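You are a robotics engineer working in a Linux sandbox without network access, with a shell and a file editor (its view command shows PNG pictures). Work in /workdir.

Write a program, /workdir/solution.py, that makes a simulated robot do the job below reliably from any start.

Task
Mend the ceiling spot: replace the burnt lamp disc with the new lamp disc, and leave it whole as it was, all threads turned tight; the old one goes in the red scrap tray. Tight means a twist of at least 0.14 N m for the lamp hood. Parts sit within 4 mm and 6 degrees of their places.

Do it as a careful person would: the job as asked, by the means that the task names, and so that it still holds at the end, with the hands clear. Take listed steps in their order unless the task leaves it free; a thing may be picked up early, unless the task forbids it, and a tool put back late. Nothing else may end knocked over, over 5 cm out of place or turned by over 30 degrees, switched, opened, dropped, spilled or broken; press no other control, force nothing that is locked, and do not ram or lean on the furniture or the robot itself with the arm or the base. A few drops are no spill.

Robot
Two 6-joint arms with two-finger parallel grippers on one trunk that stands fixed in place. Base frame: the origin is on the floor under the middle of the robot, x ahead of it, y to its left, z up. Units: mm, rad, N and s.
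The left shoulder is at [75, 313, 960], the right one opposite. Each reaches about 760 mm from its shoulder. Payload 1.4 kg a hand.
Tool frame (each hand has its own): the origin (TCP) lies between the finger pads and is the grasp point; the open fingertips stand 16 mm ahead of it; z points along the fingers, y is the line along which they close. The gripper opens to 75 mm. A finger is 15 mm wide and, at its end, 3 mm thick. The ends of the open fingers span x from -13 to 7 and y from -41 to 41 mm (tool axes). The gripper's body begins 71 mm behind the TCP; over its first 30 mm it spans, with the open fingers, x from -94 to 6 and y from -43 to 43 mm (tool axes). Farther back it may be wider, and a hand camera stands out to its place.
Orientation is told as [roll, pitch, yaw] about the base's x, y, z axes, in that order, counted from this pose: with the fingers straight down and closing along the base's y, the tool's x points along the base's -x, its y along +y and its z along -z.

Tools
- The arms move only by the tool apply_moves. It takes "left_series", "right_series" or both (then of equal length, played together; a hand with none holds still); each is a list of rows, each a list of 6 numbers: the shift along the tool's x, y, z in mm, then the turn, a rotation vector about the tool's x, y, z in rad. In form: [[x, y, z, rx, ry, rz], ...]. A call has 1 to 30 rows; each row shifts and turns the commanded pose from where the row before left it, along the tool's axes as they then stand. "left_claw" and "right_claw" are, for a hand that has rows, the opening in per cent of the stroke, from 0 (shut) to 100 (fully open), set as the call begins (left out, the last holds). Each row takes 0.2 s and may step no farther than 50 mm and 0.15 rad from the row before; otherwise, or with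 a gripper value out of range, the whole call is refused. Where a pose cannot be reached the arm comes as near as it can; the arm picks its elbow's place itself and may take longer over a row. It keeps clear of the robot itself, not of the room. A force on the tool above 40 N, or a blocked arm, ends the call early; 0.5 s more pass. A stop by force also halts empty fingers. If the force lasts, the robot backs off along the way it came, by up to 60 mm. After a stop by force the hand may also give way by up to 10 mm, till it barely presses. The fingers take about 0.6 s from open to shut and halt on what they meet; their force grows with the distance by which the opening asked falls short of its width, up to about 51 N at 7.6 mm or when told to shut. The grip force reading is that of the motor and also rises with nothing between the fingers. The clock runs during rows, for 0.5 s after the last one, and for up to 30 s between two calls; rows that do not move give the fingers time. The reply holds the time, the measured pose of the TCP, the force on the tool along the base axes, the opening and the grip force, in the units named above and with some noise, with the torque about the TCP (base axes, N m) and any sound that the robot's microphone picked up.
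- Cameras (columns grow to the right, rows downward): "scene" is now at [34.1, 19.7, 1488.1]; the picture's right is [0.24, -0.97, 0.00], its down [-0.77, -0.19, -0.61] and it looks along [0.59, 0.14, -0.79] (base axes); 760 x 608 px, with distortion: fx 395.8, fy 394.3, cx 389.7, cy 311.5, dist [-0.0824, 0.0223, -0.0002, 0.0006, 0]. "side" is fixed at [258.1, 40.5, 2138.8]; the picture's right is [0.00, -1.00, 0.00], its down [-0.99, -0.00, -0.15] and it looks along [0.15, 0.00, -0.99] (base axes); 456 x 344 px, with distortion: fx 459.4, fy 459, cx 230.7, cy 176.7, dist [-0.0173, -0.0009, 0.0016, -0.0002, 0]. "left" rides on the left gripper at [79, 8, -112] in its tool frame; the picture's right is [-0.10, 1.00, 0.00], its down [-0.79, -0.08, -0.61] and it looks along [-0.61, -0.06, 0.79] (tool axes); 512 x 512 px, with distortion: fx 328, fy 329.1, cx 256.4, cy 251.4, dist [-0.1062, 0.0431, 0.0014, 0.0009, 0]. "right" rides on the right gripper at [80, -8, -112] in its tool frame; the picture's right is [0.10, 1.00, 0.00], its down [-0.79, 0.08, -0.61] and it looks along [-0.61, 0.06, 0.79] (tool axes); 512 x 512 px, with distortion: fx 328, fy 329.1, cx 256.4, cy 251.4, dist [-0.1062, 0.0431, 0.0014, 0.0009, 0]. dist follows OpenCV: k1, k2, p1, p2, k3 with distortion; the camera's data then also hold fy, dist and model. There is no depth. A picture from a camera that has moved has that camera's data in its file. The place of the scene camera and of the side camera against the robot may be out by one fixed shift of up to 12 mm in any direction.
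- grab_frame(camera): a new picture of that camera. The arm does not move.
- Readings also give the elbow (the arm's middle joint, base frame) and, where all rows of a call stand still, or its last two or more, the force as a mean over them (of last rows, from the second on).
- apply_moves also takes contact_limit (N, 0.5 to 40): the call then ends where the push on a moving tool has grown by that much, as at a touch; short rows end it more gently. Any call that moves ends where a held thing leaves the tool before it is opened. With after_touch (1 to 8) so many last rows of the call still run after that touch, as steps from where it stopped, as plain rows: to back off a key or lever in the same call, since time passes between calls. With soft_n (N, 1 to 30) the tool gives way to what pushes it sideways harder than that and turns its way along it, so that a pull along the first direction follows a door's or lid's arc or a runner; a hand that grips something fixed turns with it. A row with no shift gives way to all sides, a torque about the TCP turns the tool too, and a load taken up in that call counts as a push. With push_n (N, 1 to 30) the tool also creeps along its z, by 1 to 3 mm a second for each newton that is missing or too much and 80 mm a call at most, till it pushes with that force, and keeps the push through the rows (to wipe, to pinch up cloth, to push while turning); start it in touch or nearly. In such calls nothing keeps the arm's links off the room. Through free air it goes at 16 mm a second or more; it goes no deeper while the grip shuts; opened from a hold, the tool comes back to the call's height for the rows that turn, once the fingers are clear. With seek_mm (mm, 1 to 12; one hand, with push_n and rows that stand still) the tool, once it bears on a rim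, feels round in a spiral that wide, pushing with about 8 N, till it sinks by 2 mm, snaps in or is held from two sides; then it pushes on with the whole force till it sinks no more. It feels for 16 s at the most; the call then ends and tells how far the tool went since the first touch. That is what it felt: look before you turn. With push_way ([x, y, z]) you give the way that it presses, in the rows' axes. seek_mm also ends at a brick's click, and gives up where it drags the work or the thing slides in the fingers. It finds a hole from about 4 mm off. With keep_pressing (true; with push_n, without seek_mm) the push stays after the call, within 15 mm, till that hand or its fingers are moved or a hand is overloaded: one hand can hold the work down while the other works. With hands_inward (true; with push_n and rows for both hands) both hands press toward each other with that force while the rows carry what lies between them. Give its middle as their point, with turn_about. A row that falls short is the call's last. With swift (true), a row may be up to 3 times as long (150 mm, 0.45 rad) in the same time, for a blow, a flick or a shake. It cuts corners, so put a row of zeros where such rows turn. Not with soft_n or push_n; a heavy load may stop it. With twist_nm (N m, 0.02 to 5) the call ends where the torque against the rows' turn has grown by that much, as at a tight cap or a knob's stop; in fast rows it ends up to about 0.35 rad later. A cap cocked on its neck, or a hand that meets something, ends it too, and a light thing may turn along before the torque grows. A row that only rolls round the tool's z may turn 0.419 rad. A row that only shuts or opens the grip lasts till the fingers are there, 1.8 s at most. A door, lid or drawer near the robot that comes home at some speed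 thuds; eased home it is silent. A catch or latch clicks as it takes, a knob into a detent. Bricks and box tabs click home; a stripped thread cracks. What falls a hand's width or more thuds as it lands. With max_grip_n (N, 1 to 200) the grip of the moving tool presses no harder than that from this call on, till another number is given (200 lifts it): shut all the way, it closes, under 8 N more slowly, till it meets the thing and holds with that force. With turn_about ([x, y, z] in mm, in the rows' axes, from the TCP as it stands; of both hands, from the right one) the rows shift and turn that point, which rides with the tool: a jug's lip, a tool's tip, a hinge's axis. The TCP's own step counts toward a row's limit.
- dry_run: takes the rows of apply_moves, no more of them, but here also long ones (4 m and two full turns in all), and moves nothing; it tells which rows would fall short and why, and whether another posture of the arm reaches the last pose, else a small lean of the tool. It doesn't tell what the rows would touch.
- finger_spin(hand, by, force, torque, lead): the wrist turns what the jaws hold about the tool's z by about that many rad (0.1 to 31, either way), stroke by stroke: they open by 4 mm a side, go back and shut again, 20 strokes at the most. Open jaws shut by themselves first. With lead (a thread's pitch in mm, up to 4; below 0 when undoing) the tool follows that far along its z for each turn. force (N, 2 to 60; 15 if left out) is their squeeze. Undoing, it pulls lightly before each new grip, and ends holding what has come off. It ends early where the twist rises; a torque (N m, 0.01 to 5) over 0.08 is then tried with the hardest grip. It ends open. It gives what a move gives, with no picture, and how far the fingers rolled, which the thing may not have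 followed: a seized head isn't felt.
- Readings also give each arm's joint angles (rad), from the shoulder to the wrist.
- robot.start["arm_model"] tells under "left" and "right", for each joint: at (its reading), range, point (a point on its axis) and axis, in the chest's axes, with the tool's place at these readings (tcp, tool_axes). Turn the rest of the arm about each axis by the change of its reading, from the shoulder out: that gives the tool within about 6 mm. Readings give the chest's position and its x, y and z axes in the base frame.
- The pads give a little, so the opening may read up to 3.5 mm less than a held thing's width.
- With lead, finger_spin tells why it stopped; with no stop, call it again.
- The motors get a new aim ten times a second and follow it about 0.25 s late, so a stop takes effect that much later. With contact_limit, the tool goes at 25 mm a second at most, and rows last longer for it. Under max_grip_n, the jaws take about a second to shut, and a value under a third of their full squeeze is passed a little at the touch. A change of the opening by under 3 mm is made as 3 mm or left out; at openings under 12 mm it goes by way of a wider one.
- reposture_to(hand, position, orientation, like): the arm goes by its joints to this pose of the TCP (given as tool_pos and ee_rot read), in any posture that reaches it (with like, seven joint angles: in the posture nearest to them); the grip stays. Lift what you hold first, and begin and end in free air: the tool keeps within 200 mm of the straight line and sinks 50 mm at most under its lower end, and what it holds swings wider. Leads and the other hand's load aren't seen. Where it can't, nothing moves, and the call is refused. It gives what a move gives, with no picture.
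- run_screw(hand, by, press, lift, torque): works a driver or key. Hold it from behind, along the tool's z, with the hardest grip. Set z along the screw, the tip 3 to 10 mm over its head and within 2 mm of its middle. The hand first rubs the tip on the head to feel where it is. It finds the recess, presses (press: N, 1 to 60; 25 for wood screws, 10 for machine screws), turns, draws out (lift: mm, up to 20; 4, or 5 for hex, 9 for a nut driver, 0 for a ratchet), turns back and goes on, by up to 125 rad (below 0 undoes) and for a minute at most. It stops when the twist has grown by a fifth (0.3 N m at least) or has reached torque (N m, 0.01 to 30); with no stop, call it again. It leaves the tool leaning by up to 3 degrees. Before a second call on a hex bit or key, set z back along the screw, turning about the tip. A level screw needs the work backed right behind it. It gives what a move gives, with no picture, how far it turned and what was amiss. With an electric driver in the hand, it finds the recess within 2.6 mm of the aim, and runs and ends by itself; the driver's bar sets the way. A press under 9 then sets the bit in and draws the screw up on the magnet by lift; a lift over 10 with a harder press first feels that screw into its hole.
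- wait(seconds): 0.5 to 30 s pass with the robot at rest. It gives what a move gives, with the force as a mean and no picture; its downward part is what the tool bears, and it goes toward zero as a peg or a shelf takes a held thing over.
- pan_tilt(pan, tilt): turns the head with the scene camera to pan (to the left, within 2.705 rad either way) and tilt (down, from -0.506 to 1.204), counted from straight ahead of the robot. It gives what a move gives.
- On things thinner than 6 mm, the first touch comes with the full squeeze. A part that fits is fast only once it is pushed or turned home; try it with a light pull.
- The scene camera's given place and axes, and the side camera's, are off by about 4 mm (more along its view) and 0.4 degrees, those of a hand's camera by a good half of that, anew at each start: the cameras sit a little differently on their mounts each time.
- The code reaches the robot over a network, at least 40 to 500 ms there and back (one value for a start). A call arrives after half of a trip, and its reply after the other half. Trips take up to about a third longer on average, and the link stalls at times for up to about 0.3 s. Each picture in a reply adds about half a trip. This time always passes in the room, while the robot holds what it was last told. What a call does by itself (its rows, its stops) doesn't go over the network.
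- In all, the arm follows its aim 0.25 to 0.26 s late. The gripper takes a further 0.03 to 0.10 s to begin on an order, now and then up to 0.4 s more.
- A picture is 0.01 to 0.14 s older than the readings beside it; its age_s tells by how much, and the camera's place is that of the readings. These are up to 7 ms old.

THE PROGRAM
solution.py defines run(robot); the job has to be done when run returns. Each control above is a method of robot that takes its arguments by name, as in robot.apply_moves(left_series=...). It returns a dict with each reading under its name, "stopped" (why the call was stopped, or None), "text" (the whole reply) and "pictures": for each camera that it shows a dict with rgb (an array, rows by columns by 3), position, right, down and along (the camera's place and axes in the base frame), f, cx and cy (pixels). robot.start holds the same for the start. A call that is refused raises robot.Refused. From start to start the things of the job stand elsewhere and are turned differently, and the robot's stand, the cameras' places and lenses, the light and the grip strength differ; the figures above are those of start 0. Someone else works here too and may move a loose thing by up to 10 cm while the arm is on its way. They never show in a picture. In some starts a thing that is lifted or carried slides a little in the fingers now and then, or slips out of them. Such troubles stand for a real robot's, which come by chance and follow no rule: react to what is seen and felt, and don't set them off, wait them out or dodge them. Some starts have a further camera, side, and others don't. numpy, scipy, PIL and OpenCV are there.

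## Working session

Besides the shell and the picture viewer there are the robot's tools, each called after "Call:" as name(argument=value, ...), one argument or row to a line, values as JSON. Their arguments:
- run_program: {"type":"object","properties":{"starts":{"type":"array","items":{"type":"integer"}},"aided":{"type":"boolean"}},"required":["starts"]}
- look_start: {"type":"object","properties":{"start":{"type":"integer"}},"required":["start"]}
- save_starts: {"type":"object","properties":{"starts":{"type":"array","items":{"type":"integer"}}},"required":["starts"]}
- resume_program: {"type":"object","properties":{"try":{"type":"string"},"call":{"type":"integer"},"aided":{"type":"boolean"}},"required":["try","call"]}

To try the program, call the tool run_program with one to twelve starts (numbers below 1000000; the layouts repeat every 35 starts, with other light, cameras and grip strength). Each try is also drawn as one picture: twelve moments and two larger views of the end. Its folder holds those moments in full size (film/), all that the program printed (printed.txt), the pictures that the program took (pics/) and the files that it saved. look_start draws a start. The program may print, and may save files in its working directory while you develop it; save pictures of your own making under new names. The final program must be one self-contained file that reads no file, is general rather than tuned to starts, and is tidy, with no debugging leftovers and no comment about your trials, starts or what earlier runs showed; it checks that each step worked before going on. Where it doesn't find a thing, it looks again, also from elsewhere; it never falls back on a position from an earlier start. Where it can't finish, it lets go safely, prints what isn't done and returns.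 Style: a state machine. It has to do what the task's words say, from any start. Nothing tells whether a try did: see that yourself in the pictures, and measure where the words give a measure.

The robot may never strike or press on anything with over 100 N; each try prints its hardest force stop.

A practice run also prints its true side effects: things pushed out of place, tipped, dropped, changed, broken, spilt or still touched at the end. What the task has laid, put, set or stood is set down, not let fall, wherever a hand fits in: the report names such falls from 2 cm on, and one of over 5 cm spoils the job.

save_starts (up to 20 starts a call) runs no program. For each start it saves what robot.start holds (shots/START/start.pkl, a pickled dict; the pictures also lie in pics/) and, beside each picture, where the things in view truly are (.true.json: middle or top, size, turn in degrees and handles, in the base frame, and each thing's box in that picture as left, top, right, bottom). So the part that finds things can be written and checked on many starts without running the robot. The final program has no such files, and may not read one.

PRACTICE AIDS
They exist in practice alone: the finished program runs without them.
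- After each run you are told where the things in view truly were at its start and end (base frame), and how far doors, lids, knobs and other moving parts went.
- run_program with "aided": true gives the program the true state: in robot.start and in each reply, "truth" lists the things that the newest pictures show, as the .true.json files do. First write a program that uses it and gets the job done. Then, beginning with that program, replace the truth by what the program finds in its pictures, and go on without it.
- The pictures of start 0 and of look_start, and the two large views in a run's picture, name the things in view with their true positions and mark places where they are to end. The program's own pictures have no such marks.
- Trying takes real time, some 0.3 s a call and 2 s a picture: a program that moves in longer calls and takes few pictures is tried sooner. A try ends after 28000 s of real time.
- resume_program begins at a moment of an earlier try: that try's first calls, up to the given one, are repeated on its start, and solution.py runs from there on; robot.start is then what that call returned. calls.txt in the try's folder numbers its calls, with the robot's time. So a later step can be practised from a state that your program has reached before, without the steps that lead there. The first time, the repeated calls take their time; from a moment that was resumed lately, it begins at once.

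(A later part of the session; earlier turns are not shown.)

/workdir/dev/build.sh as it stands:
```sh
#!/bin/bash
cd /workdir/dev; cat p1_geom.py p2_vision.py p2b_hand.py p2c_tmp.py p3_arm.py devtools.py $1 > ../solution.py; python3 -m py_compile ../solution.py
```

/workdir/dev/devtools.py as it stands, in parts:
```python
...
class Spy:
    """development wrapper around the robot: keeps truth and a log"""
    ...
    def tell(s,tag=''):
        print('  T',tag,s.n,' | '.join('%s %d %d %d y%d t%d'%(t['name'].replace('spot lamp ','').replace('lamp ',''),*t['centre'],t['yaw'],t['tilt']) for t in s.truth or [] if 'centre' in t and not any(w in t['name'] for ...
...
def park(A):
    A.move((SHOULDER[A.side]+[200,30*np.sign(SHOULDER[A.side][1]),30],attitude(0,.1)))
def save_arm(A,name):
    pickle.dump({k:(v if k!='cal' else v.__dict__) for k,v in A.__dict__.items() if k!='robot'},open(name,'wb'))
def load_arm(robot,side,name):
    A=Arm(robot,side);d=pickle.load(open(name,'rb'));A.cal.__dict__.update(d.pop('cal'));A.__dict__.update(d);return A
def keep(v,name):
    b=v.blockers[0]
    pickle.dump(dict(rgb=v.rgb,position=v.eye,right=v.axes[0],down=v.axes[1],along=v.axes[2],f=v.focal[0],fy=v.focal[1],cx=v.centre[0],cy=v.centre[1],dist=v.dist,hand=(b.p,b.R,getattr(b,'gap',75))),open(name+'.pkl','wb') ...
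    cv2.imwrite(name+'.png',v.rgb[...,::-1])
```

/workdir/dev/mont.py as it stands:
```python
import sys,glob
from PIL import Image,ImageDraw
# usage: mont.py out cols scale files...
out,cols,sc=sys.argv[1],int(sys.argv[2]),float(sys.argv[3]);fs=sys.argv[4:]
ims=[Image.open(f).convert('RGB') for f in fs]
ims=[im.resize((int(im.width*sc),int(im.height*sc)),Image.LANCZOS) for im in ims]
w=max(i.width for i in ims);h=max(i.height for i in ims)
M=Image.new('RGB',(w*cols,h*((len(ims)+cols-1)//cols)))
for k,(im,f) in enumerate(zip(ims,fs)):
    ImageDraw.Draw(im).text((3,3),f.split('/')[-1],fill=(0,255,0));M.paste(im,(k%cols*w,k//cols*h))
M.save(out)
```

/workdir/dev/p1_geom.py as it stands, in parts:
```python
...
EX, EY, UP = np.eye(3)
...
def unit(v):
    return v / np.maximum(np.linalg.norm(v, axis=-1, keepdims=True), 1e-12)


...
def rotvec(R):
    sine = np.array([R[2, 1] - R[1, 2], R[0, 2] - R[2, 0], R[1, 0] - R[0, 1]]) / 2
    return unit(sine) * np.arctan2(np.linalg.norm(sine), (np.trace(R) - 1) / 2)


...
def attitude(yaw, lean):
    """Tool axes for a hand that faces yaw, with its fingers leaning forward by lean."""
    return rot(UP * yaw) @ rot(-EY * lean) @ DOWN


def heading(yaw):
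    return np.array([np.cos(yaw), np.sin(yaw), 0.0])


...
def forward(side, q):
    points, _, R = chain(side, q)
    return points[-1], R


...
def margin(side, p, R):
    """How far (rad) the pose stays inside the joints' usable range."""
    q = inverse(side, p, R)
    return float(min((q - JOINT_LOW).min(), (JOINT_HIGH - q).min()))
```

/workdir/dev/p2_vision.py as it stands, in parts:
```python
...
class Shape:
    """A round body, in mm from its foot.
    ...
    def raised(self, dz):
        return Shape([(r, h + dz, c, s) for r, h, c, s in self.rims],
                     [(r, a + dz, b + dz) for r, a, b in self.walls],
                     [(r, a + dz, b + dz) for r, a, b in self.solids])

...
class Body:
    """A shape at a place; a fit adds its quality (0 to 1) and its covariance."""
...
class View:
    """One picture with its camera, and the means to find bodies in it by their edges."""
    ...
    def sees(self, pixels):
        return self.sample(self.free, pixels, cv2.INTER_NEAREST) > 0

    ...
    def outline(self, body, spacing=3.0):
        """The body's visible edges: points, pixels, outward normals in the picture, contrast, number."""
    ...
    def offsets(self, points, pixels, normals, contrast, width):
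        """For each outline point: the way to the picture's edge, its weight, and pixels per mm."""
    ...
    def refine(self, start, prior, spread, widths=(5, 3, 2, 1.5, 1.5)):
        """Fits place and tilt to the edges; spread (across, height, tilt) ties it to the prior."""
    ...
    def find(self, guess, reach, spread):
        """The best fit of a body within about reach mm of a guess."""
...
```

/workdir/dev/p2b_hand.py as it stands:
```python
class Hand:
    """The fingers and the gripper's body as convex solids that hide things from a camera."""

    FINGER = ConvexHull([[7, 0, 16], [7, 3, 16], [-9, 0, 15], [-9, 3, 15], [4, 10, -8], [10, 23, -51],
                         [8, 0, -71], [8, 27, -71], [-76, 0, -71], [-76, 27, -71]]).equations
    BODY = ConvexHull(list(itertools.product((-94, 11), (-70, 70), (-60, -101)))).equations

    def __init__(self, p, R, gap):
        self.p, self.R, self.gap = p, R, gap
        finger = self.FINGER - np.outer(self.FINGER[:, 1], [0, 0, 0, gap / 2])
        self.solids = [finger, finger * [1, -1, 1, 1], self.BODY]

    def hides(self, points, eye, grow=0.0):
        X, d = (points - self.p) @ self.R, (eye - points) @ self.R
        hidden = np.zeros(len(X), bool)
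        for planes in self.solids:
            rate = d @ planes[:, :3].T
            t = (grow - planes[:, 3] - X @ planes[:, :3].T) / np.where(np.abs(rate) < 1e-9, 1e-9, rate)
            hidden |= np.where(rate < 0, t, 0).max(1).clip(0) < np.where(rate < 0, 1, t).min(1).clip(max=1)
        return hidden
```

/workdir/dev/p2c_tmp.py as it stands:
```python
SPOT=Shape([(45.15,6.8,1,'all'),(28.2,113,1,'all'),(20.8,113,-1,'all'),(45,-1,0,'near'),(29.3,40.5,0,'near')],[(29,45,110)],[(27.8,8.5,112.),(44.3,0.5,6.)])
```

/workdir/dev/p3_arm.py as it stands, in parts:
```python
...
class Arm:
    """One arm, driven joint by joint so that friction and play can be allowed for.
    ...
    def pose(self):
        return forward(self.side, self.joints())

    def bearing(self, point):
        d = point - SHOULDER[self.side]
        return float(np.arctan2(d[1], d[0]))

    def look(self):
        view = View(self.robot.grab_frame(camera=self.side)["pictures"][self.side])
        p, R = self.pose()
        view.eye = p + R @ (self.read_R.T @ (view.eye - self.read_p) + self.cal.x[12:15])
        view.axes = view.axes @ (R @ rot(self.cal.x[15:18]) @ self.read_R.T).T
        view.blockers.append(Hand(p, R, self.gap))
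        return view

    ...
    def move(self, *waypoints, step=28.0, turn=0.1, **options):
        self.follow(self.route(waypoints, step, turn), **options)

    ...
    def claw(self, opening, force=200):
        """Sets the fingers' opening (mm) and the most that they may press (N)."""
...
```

View /tmp/z.png

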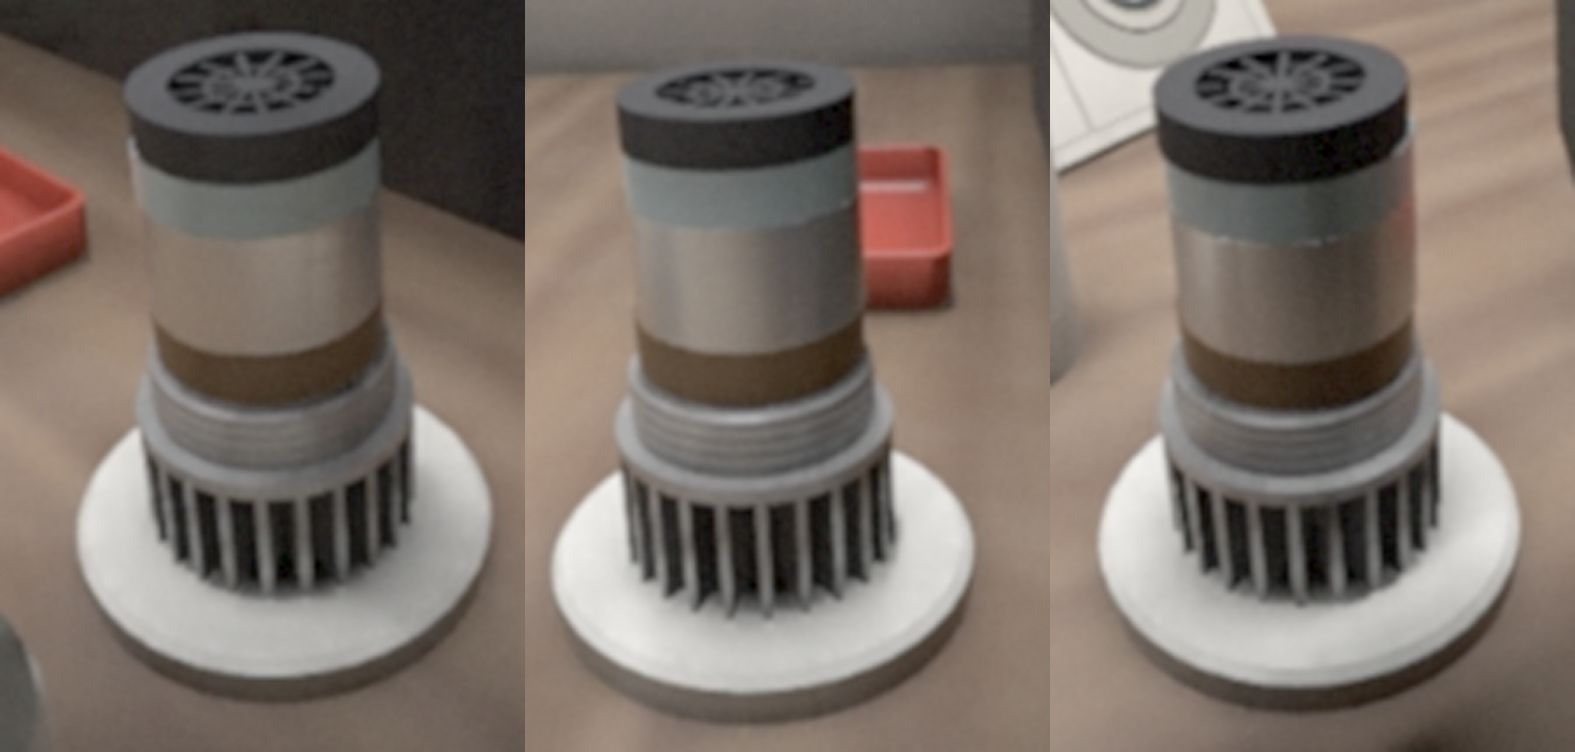

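```bash
cd /workdir/dev; cat > vt.py <<'EOF'
# offline vision tools (exec after the parts)
import pickle,glob
np.set_printoptions(precision=2,suppress=True,linewidth=170)
def loadv(fn):
    d=pickle.load(open(fn,'rb'));v=View(d)
    if d.get('hand') is not None:v.blockers.append(Hand(*d['hand']))
    v.name=fn.split('/')[-1];return v
def draw(v,bodies,zoom=3,size=None,gamma=.6,flip=True,text='',out=520):
    P=np.vstack([v.outline(b)[1] for b in bodies]);c=(P.min(0)+P.max(0))/2
    size=size or int(max(np.ptp(P,axis=0).max()*1.25,60));zoom=out/size
    M=np.array([[zoom,0,out/2-zoom*c[0]],[0,zoom,out/2-zoom*c[1]]])
    im=(255*(v.rgb/255.)**gamma).astype('uint8')[...,::-1]
    im=cv2.warpAffine(np.ascontiguousarray(im),M,(out,out),flags=cv2.INTER_CUBIC)
    for b,col in zip(bodies,[(0,255,0),(255,0,255),(0,200,255),(255,200,0)]*5):
        for p in v.outline(b)[1]:
            q=M@np.r_[p,1];cv2.circle(im,(int(q[0]*16),int(q[1]*16)),20,col,-1,cv2.LINE_AA,4)
    if flip:im=np.ascontiguousarray(im[::-1,::-1])
    cv2.putText(im,getattr(v,'name','')+' '+' '.join('%.2f'%b.quality for b in bodies)+' '+text,(4,16),0,.5,(0,255,255),1);return im
def sheet(ims,cols,fn):
    ims=ims+[ims[0]*0]*(-len(ims)%cols)
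    cv2.imwrite(fn,np.vstack([np.hstack(ims[i:i+cols]) for i in range(0,len(ims),cols)]))
def geo(items,shape,fixed=(),W=1.5,spread=(5,5,.03),rounds=4):
    """items: [view, body]; adjusts radius and height of the rims, radius of the walls"""
    for _ in range(rounds):
        nr=len(shape.rims);n=2*nr+len(shape.walls);A=np.eye(n)/1.0**2;B=np.zeros(n);cnt=np.zeros(n);good=np.zeros(n)
        for it in items:
            v,b=it[:2];pr=it[2] if len(it)>2 else b;b=v.refine(Body(shape,b.foot,b.axis),pr,spread,(2,1.5,1.5));it[1]=b
            P,px,N,C,K=v.outline(b);s=v.sees(px);P,px,N,C,K=P[s],px[s],N[s],C[s],K[s].astype(int)
            way,w,g=v.offsets(P,px,N,C,W);w0=w*(abs(way)<.9);w=w/(1+(way/.7)**2)**2
            X=P-b.foot;radial=unit(X-np.outer(X@b.axis,b.axis));G=np.zeros((len(P),n));i=np.arange(len(P));r=K<nr
            G[i[r],2*K[r]]=(g*radial).sum(1)[r];G[i[r],2*K[r]+1]=(g@b.axis)[r];G[i[~r],K[~r]+nr]=(g*radial).sum(1)[~r]
            col=np.where(r,2*K,K+nr);np.add.at(cnt,col,1);np.add.at(good,col,w0)
            J=np.c_[g,np.cross(X,g)];tie=np.diag(np.array(spread,float)[[0,0,1,2,2,2]]**-2)
            I=np.linalg.inv(J.T@(J*w[:,None])+tie);GW=G.T*w;GJ=GW@J
            A+=GW@G-GJ@I@GJ.T;B+=GW@way-GJ@I@(J.T@(w*way))
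        for f in fixed:A[f,f]+=1e6
        d=np.linalg.solve(A,B)
        shape=Shape([(round(r+d[2*k],2),round(h+d[2*k+1],2),c,s) for k,(r,h,c,s) in enumerate(shape.rims)],[(round(r+d[2*nr+k],2),a,b) for k,(r,a,b) in enumerate(shape.walls)],shape.solids)
    for k,r in enumerate(shape.rims):print('  rim',[float(x) for x in r[:2]],r[2:],'n',cnt[2*k],'good %.2f'%(good[2*k]/max(cnt[2*k],1)))
    for k,r in enumerate(shape.walls):print('  wall',[float(x) for x in r],'n',cnt[2*nr+k],'good %.2f'%(good[2*nr+k]/max(cnt[2*nr+k],1)))
    return shape
EOF
cat > off.sh <<'EOF'
#!/bin/bash
cd /workdir/dev; cat p1_geom.py p2_vision.py p2b_hand.py p2c_tmp.py p3_arm.py vt.py $1 > /tmp/off_$$.py; shift; python3 /tmp/off_$$.py "$@"
EOF
chmod +x off.sh
cat > t3.py <<'EOF'
S=Shape([(45.15,6.8,1,'all'),(45,-1,0,'near'),(23.5,109,-1,'all'),(23.5,99,0,'near'),(23.5,88,0,'near'),(23.5,64,0,'near'),(23.5,52,0,'near'),(28.5,35,0,'near')],[(23.5,99,109),(23.5,53,64)],[(23.,8,108.5),(25,8,51),(28,8,39),(44.3,.5,6)])
it=[]
for k in range(7):
    v=loadv('../runs/014_start1/b%d.pkl'%k);b=v.find(Body(S,[334.4,127,740]),10,(5,5,.03));print(b.foot,b.axis,b.quality);it.append([v,b])
sheet([draw(v,[b]) for v,b in it[1:]],3,'/tmp/z.png')
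geo(it,S,(0,1))
EOF
./off.sh t3.py
```

```text
[336.19 126.31 737.45] [ 0.01 -0.01  1.  ] 0.7239573609645978
[336.03 126.2  738.4 ] [ 0.   -0.01  1.  ] 0.7092062369961936
[336.72 126.44 738.04] [ 0.   -0.01  1.  ] 0.7767924525187311
[334.86 125.89 739.29] [ 0. -0.  1.] 0.6805070335643407
[336.07 126.7  740.28] [-0.01 -0.    1.  ] 0.7477278976238774
[336.35 125.93 740.13] [-0.   -0.01  1.  ] 0.7800447298529706
[336.84 125.94 738.48] [-0.   -0.01  1.  ] 0.6700581589459511
  rim [45.15, 6.8] (1, 'all') n 575.0 good 0.95
  rim [44.9, -1.04] (0, 'near') n 303.0 good 0.69
  rim [23.27, 108.0] (-1, 'all') n 257.0 good 0.45
  rim [23.42, 98.57] (0, 'near') n 181.0 good 0.95
  rim [23.17, 87.63] (0, 'near') n 181.0 good 0.70
  rim [23.23, 63.32] (0, 'near') n 181.0 good 0.79
  rim [22.96, 51.08] (0, 'near') n 0.0 good 0.00
  rim [28.95, 34.63] (0, 'near') n 221.0 good 0.74
  wall [23.18, 99.0, 109.0] n 30.0 good 0.94
  wall [23.46, 53.0, 64.0] n 34.0 good 0.70
```

View /tmp/z.png

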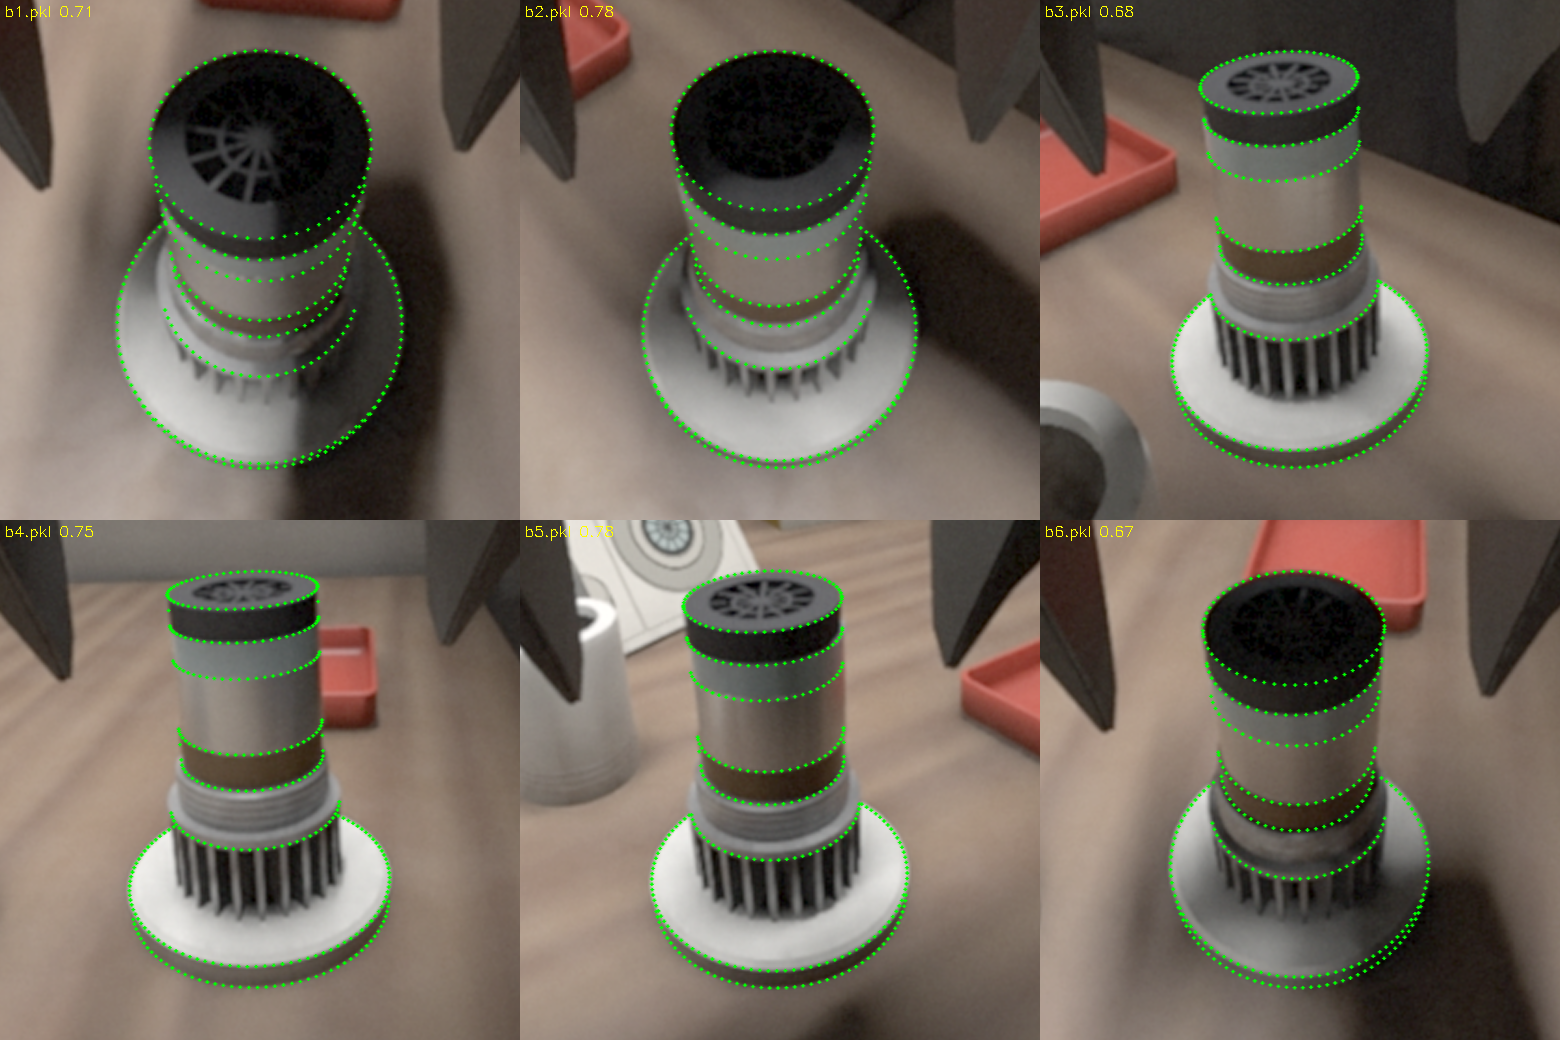

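```bash
cd /workdir/dev; cat >> p2c_tmp.py <<'EOF'
BASE=Shape([(45.15,6.8,1,'all'),(44.9,-1,0,'near'),(28.95,34.6,0,'near')],[],[(25,8,50.5),(28,8,39),(44.3,.5,6)])
RING=Shape([(23.3,44.4,-1,'far'),(23.3,44.4,0,'near'),(23.3,34.7,0,'near'),(23.3,23.7,0,'near'),(23.3,-.4,0,'near')],[(23.3,35,44)],[(22.8,.5,44)])
DISC=Shape([(23.3,12,0,'all'),(14.5,18,0,'all'),(23.3,0,0,'near')],[(23.3,1,11)],[(22.8,.5,11.5),(14,11.5,17.5)])
STACKED=BASE+RING.raised(64)+Shape([(23,51.2,0,'near')],[(23.3,53,63)],[(22.5,52,64)])
EOF
cat >> devtools.py <<'EOF'
def gp(foot,h,yaw,lean):
    R=attitude(yaw,lean);return foot+UP*h-R@np.array([-1+5*min(1,lean/.6),0,15.5]),R
def tour(L,foot,top,tag,plan=None):
    rad=L.bearing(foot)
    for k,(dy,lean,h) in enumerate(plan or [(0,.15,60),(0,0,30),(-.9,.1,40),(-.9,.55,30),(0,.6,25),(.9,.55,30),(0,.25,25)]):
        R=attitude(rad+dy,lean);p=foot+UP*(top+h)-heading(rad+dy)*(10+110*lean);p[2]=max(p[2],foot[2]+135*(abs(dy)>0 or lean>.3))
        if margin(L.side,p,R)<0:continue
        L.move((p,R));keep(L.look(),'%s%d'%(tag,k))
EOF
cat > e9.py <<'EOF'
def run(robot):
    robot=Spy(robot);L=load_arm(robot,'left','/workdir/runs/014_start1/L.pkl')
    foot=np.array([336.2,126.2,740.]);rad=L.bearing(foot)
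    L.move(gp(foot,125,rad,.26));L.move(gp(foot,70,rad,.26),step=10);keep(L.look(),'c0');L.claw(0,20);print(L.gap);keep(L.look(),'c1')
    L.move(gp(foot,95,rad,.26),step=6);keep(L.look(),'c2');robot.tell()
    goal=np.array([440.,130,740]);r2=L.bearing(goal)
    L.move(gp(goal,95,r2,.26));L.move(gp(goal,20,r2,.26));keep(L.look(),'c3');robot.tell()
    L.move(gp(goal,2,r2,.26),step=4,free=False);print(L.pose()[0]-gp(goal,2,r2,.26)[0],L.force)
    L.claw(65);L.move(gp(goal,130,r2,.26),step=15);robot.tell();L.claw(75)
    tour(L,goal,45,'d');L.move(gp(goal,130,r2,.26));L.move(gp(foot,130,rad,.26))
    tour(L,foot,70,'e');L.move(gp(foot,100,rad,.26));L.move(gp(foot,55,rad,.26),step=10);keep(L.look(),'f0');L.claw(0,20);print(L.gap);keep(L.look(),'f1')
    L.move(gp(foot,75,rad,.26),step=6);keep(L.look(),'f2');robot.tell()
    L.move(gp(foot,110,rad,.26));keep(L.look(),'f3')
    tray=np.array([471.,-5,744]);r3=L.bearing(tray)
    L.move(gp(tray,110,r3,.45));L.move(gp(tray,25,r3,.45));keep(L.look(),'f4');L.move(gp(tray,1,r3,.45),step=5,free=False);L.claw(58);L.move(gp(tray,130,r3,.45));robot.tell();L.claw(75)
    L.move(gp(foot,130,rad,.26));tour(L,foot,58,'g')
    disc=np.array([257.,264,740]);L.move(gp(foot,130,rad,.26));L.move(gp(disc,130,L.bearing(disc),.26));tour(L,disc,18,'h')
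    robot.tell();save_arm(L,'L.pkl')
EOF
./build.sh e9.py
```

```text
(no output)
```

Call:
resume_program(
  try="014_start1",
  call=166,
  aided=true,
)

```text
start 1: the program crashed; ended at 434 s after 78 calls; force stops 0; side effects: none; picture: runs/015_start1/film.png
truly, at the start (base frame, mm): spot lamp base middle [350.0, 112.0, 769.0], turned -92.0 degrees; new lamp disc middle [260.0, 262.0, 749.0], turned -88.0 degrees; frosted lens middle [350.0, 112.0, 830.0], turned -92.0 degrees; louvre middle [350.0, 112.0, 841.0], turned -92.0 degrees; lamp hood middle [350.0, 112.0, 817.0], turned -92.0 degrees; red scrap tray top [474.0, -7.0, 744.0], turned -45.0 degrees; leaflet middle [468.0, 379.0, 873.0], turned -27.0 degrees; scrap tray middle [474.0, -7.0, 751.0], turned -45.0 degrees
truly, at the end (base frame, mm): spot lamp base middle [340.0, 125.0, 769.0], turned -79.0 degrees; new lamp disc middle [260.0, 262.0, 749.0], turned -88.0 degrees; reflector middle [446.0, 128.0, 752.0], turned -72.0 degrees; frosted lens middle [446.0, 128.0, 766.0], turned -71.0 degrees; louvre middle [446.0, 128.0, 777.0], turned -71.0 degrees; lamp hood middle [391.0, 233.0, 776.0], turned 143.0 degrees; burnt lamp disc middle [477.0, -7.0, 753.0], turned -82.0 degrees; red scrap tray top [474.0, -7.0, 744.0], turned -45.0 degrees; leaflet middle [468.0, 379.0, 873.0], turned -27.0 degrees; spout middle [28.0, 521.0, 754.0], turned -5.0 degrees; scrap tray middle [474.0, -7.0, 751.0], turned -45.0 degrees
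46.7
  T  7 base 339 125 769 y-79 t0 | new disc 260 262 749 y-88 t0 | reflector 340 125 842 y-80 t1 | frosted lens 340 125 856 y-79 t1 | louvre 340 125 867 y-79 t1 | hood 391 233 776 y143 t0 | burnt disc 340 124 801 y-79 t0
  T  10 base 339 125 769 y-79 t0 | new disc 260 262 749 y-88 t0 | reflector 444 129 765 y-71 t0 | frosted lens 445 129 780 y-70 t0 | louvre 444 129 790 y-70 t0 | hood 391 233 776 y143 t0 | burnt disc 340 124 801 y-79 t0 | carton 834 212 805 y-55 t0
[ 0.6  -0.76  3.15] [-0.8 -0.6  2. ]
  T  13 base 339 125 769 y-79 t0 | new disc 260 262 749 y-88 t0 | reflector 446 128 752 y-72 t0 | frosted lens 446 128 766 y-71 t0 | louvre 446 128 777 y-71 t0 | hood 391 233 776 y143 t0 | burnt disc 340 124 801 y-79 t0 | carton 834 212 805 y-55 t0
46.7
  T  51 base 340 125 769 y-79 t0 | new disc 260 262 749 y-88 t0 | reflector 446 128 752 y-72 t0 | frosted lens 446 128 766 y-71 t0 | louvre 446 128 777 y-71 t0 | hood 391 233 776 y143 t0 | burnt disc 340 125 823 y-80 t0
  T  59 base 340 125 769 y-79 t0 | new disc 260 262 749 y-88 t0 | louvre 446 128 777 y-71 t0 | hood 391 233 776 y143 t0 | burnt disc 477 -7 753 y-82 t0 | carton 834 212 805 y-55 t0
  ! 78 apply_moves ["left hand out of reach, approached as far as the arm can: row 1 (row 1: the arm would meet the robot's body; short by 21.0 mm and 0.035 rad)"]
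Traceback (most recent call last):
  File "solution.py", line 587, in run
    disc=np.array([257.,264,740]);L.move(gp(foot,130,rad,.26));L.move(gp(disc,130,L.bearing(disc),.26));tour(L,disc,18,'h')
                                                                                                        ~~~~^^^^^^^^^^^^^^^
  File "solution.py", line 570, in tour
    L.move((p,R));keep(L.look(),'%s%d'%(tag,k))
    ~~~~~~^^^^^^^
  File "solution.py", line 500, in move
    self.follow(self.route(waypoints, step, turn), **options)
    ~~~~~~~~~~~^^^^^^^^^^^^^^^^^^^^^^^^^^^^^^^^^^^^^^^^^^^^^^
  File "solution.py", line 474, in follow
    raise Trouble("the %s arm was stopped: %s" % (self.side, stopped))
<run_path>.Trouble: the left arm was stopped: out of reach
```

```bash
cd /workdir/runs/015_start1; ls *.png | tr '\n' ' '; python3 ../../dev/mont.py /tmp/m1.png 4 .8 c0.png c1.png c2.png c3.png d0.png d4.png e0.png e1.png e4.png f0.png f1.png f2.png; python3 ../../dev/mont.py /tmp/m2.png 4 .8 f3.png f4.png g0.png g1.png g3.png g4.png h0.png h1.png
```

```text
c0.png c1.png c2.png c3.png d0.png d1.png d2.png d3.png d4.png d5.png d6.png e0.png e1.png e2.png e3.png e4.png e5.png e6.png f0.png f1.png f2.png f3.png f4.png film.png g0.png g1.png g2.png g3.png g4.png g5.png g6.png Traceback (most recent call last):
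  File "/workdir/runs/015_start1/../../dev/mont.py", line 5, in <module>
    ims=[Image.open(f).convert('RGB') for f in fs]
         ~~~~~~~~~~^^^
    fp = builtins.open(filename, "rb")
FileNotFoundError: [Errno 2] No such file or directory: 'h0.png'
```

View /tmp/m1.png

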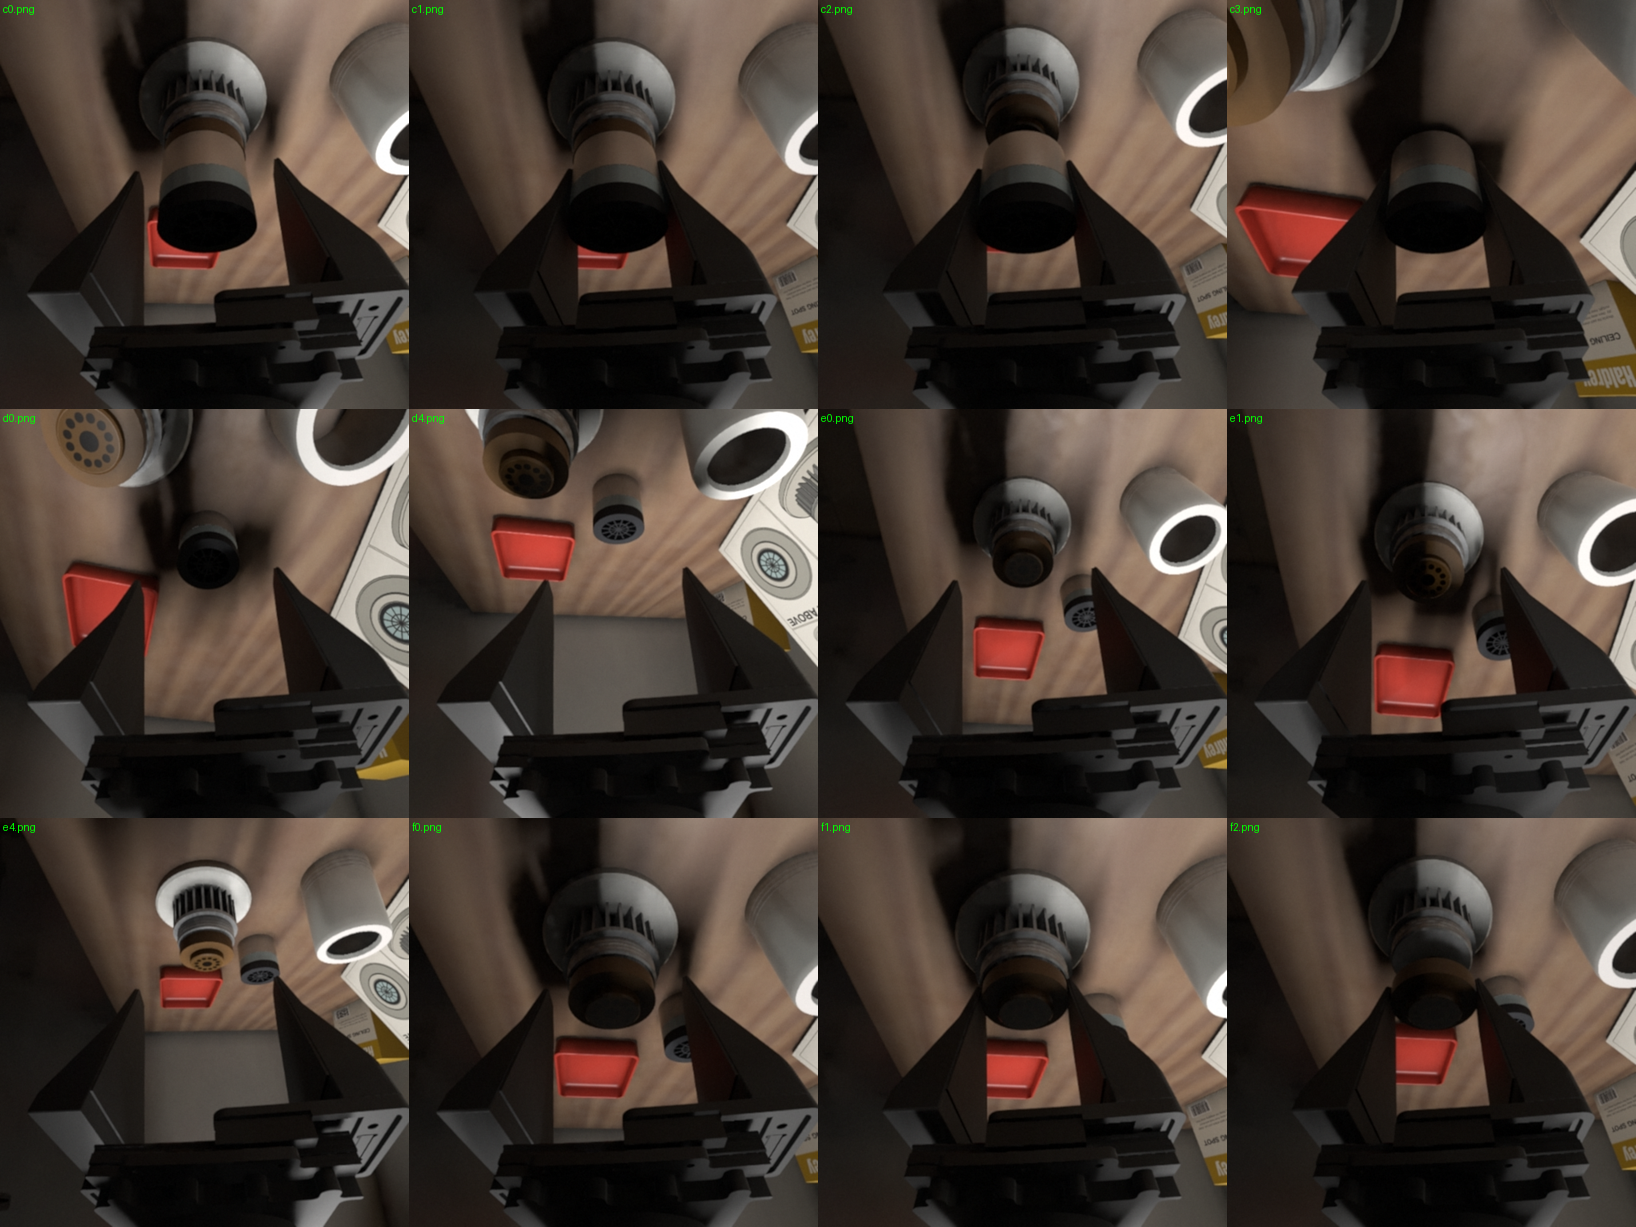

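View /tmp/m2.png

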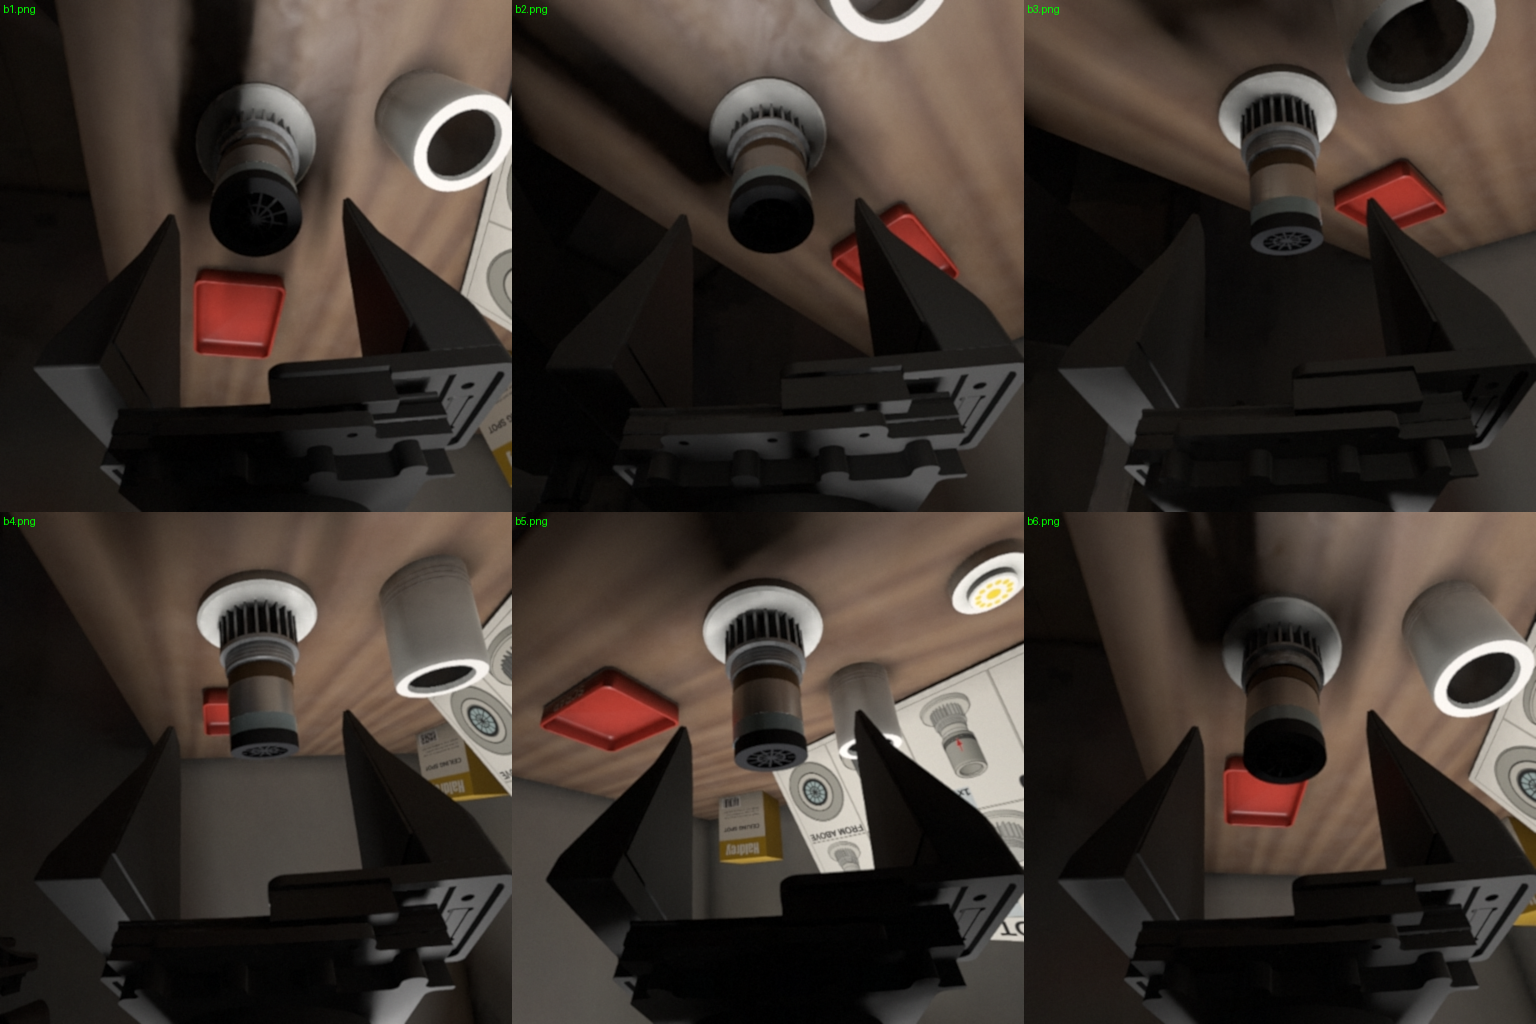

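```bash
cd /workdir/runs/015_start1; python3 -c "
import cv2,numpy as np
o=[]
for n,(x,y) in (('g0',(175,50)),('g1',(175,80)),('g4',(175,40)),('e3',(175,40)),('e4',(175,40)),('f3',(175,40))):
    im=cv2.imread(n+'.png')[y:y+190,x:x+160].astype(float);im=255*(im/255)**.6
    o.append(cv2.resize(im,None,fx=3,fy=3,interpolation=cv2.INTER_CUBIC)[::-1,::-1])
cv2.imwrite('/tmp/z.png',np.vstack([np.hstack(o[:3]),np.hstack(o[3:])]).clip(0,255).astype('uint8'))"
```

```text
(no output)
```

View /tmp/z.png

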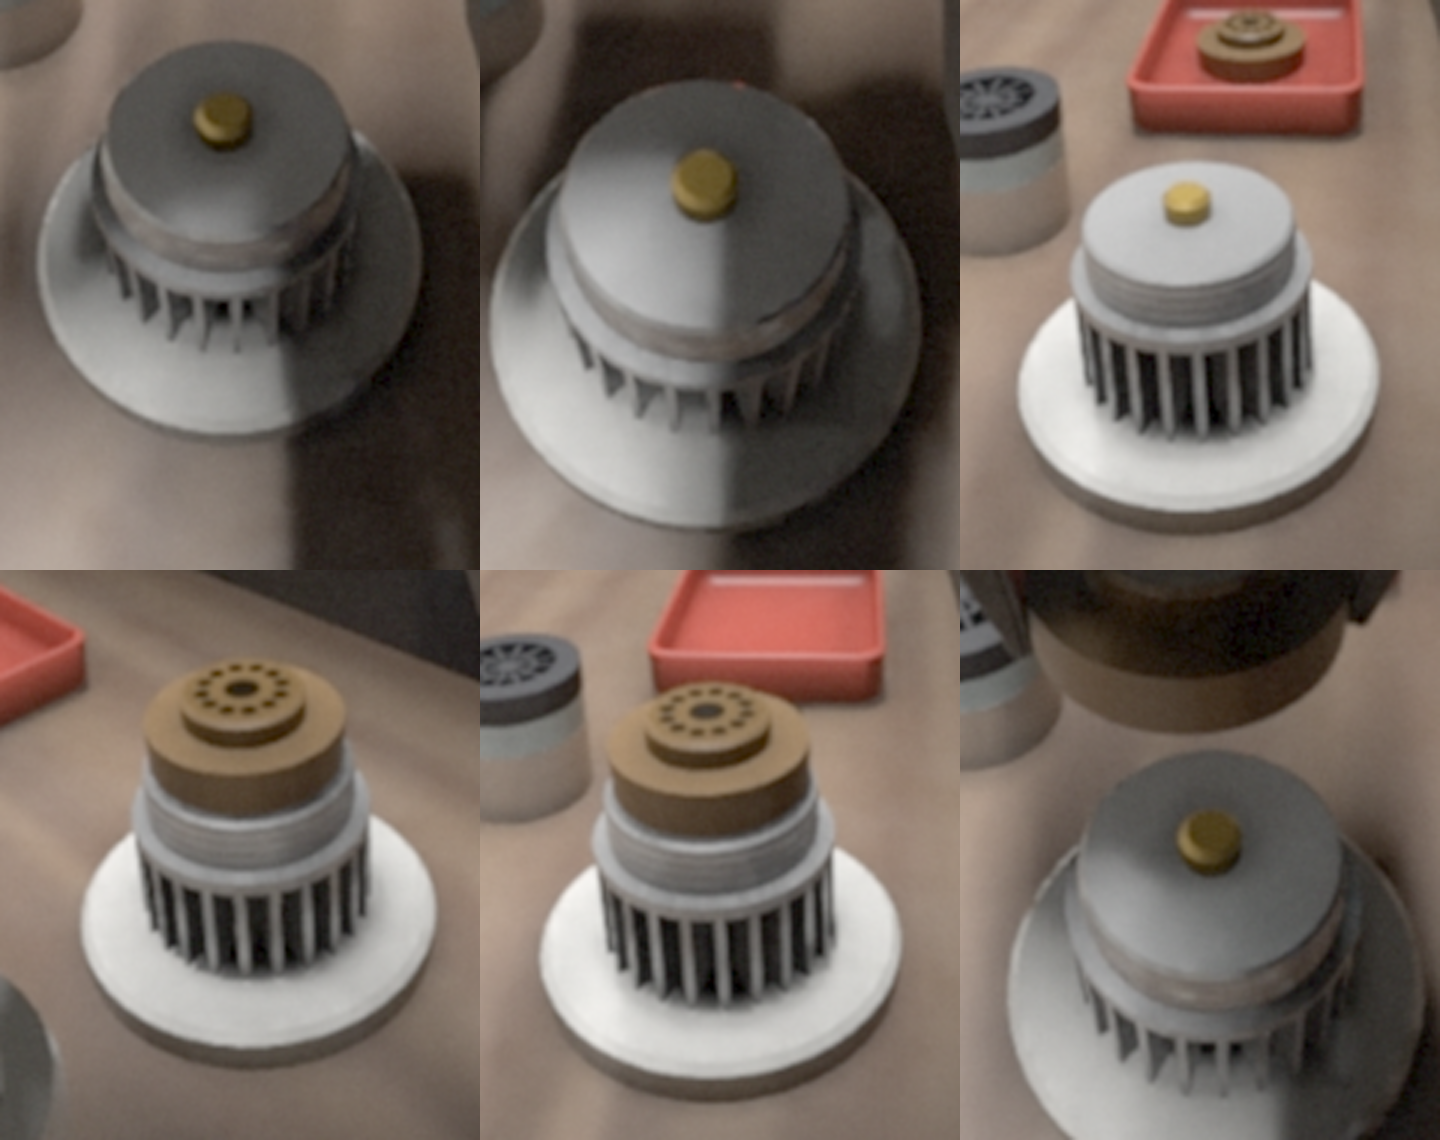

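```bash
cd /workdir/dev; cat > e10.py <<'EOF'
def run(robot):
    L=Arm(robot,'left');park(Arm(robot,'right'));park(L)
    rng=np.random.default_rng(0);out=[]
    p0,R0=forward('left',L.aim)
    while len(out)<500:
        p=np.array([rng.uniform(120,340),rng.uniform(-100,450),rng.uniform(750,950)]);a=rng.uniform(-1.6,1.6);l=rng.uniform(-.3,.7)
        R=attitude(L.bearing(p)+a,l)
        if margin('left',p,R)<.05:continue
        r=robot.dry_run(left_series=[np.r_[R0.T@(p-p0),rotvec(R0.T@R)].tolist()])
        out.append((p,R,a,l,r['text']))
        if len(out)<8:print(p,a,l,r['text'])
    pickle.dump(out,open('dry.pkl','wb'))
EOF
./build.sh e10.py
```

```text
(no output)
```

Call:
run_program(
  starts=[1],
  aided=true,
)

```text
start 1: the program ran to its end; ended at 70 s after 502 calls; force stops 0; side effects: none; picture: runs/016_start1/film.png
truly, at the start (base frame, mm): spot lamp base middle [350.0, 112.0, 769.0], turned -92.0 degrees; new lamp disc middle [260.0, 262.0, 749.0], turned -88.0 degrees; frosted lens middle [350.0, 112.0, 830.0], turned -92.0 degrees; louvre middle [350.0, 112.0, 841.0], turned -92.0 degrees; lamp hood middle [350.0, 112.0, 817.0], turned -92.0 degrees; red scrap tray top [474.0, -7.0, 744.0], turned -45.0 degrees; leaflet middle [468.0, 379.0, 873.0], turned -27.0 degrees; scrap tray middle [474.0, -7.0, 751.0], turned -45.0 degrees
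truly, at the end (base frame, mm): spot lamp base middle [350.0, 112.0, 769.0], turned -92.0 degrees; new lamp disc middle [260.0, 262.0, 749.0], turned -88.0 degrees; frosted lens middle [350.0, 112.0, 830.0], turned -92.0 degrees; louvre middle [350.0, 112.0, 841.0], turned -92.0 degrees; lamp hood middle [350.0, 112.0, 817.0], turned -92.0 degrees; red scrap tray top [474.0, -7.0, 744.0], turned -45.0 degrees; leaflet middle [468.0, 379.0, 873.0], turned -27.0 degrees; spout middle [28.0, 521.0, 754.0], turned -5.0 degrees
[260.13  48.38 758.19] -1.547111566308707 0.5132702392002724 every row is in reach
[320.81 233.65 895.9 ] 0.1395999726893531 0.6350724237877683 every row is in reach
[299.49 -98.49 921.48] -1.492526159022514 0.4296554464299441 every row is in reach
[158.64 374.75 858.29] -0.6409219502803687 0.12268722119765846 left hand would fall short: row 1 (row 1: the arm would meet the robot's body; short by 16.0 mm and 0.0 rad; no clear posture reaches the last pose from here)
[126.23 -31.64 884.12] 0.47100643703760037 0.31538511148125387 every row is in reach
[204.41 448.47 946.17] 0.5937343503382229 0.3504592762678163 every row is in reach
[271.46 113.91 777.02] 0.7087626886210616 0.2253543224757259 every row is in reach
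```

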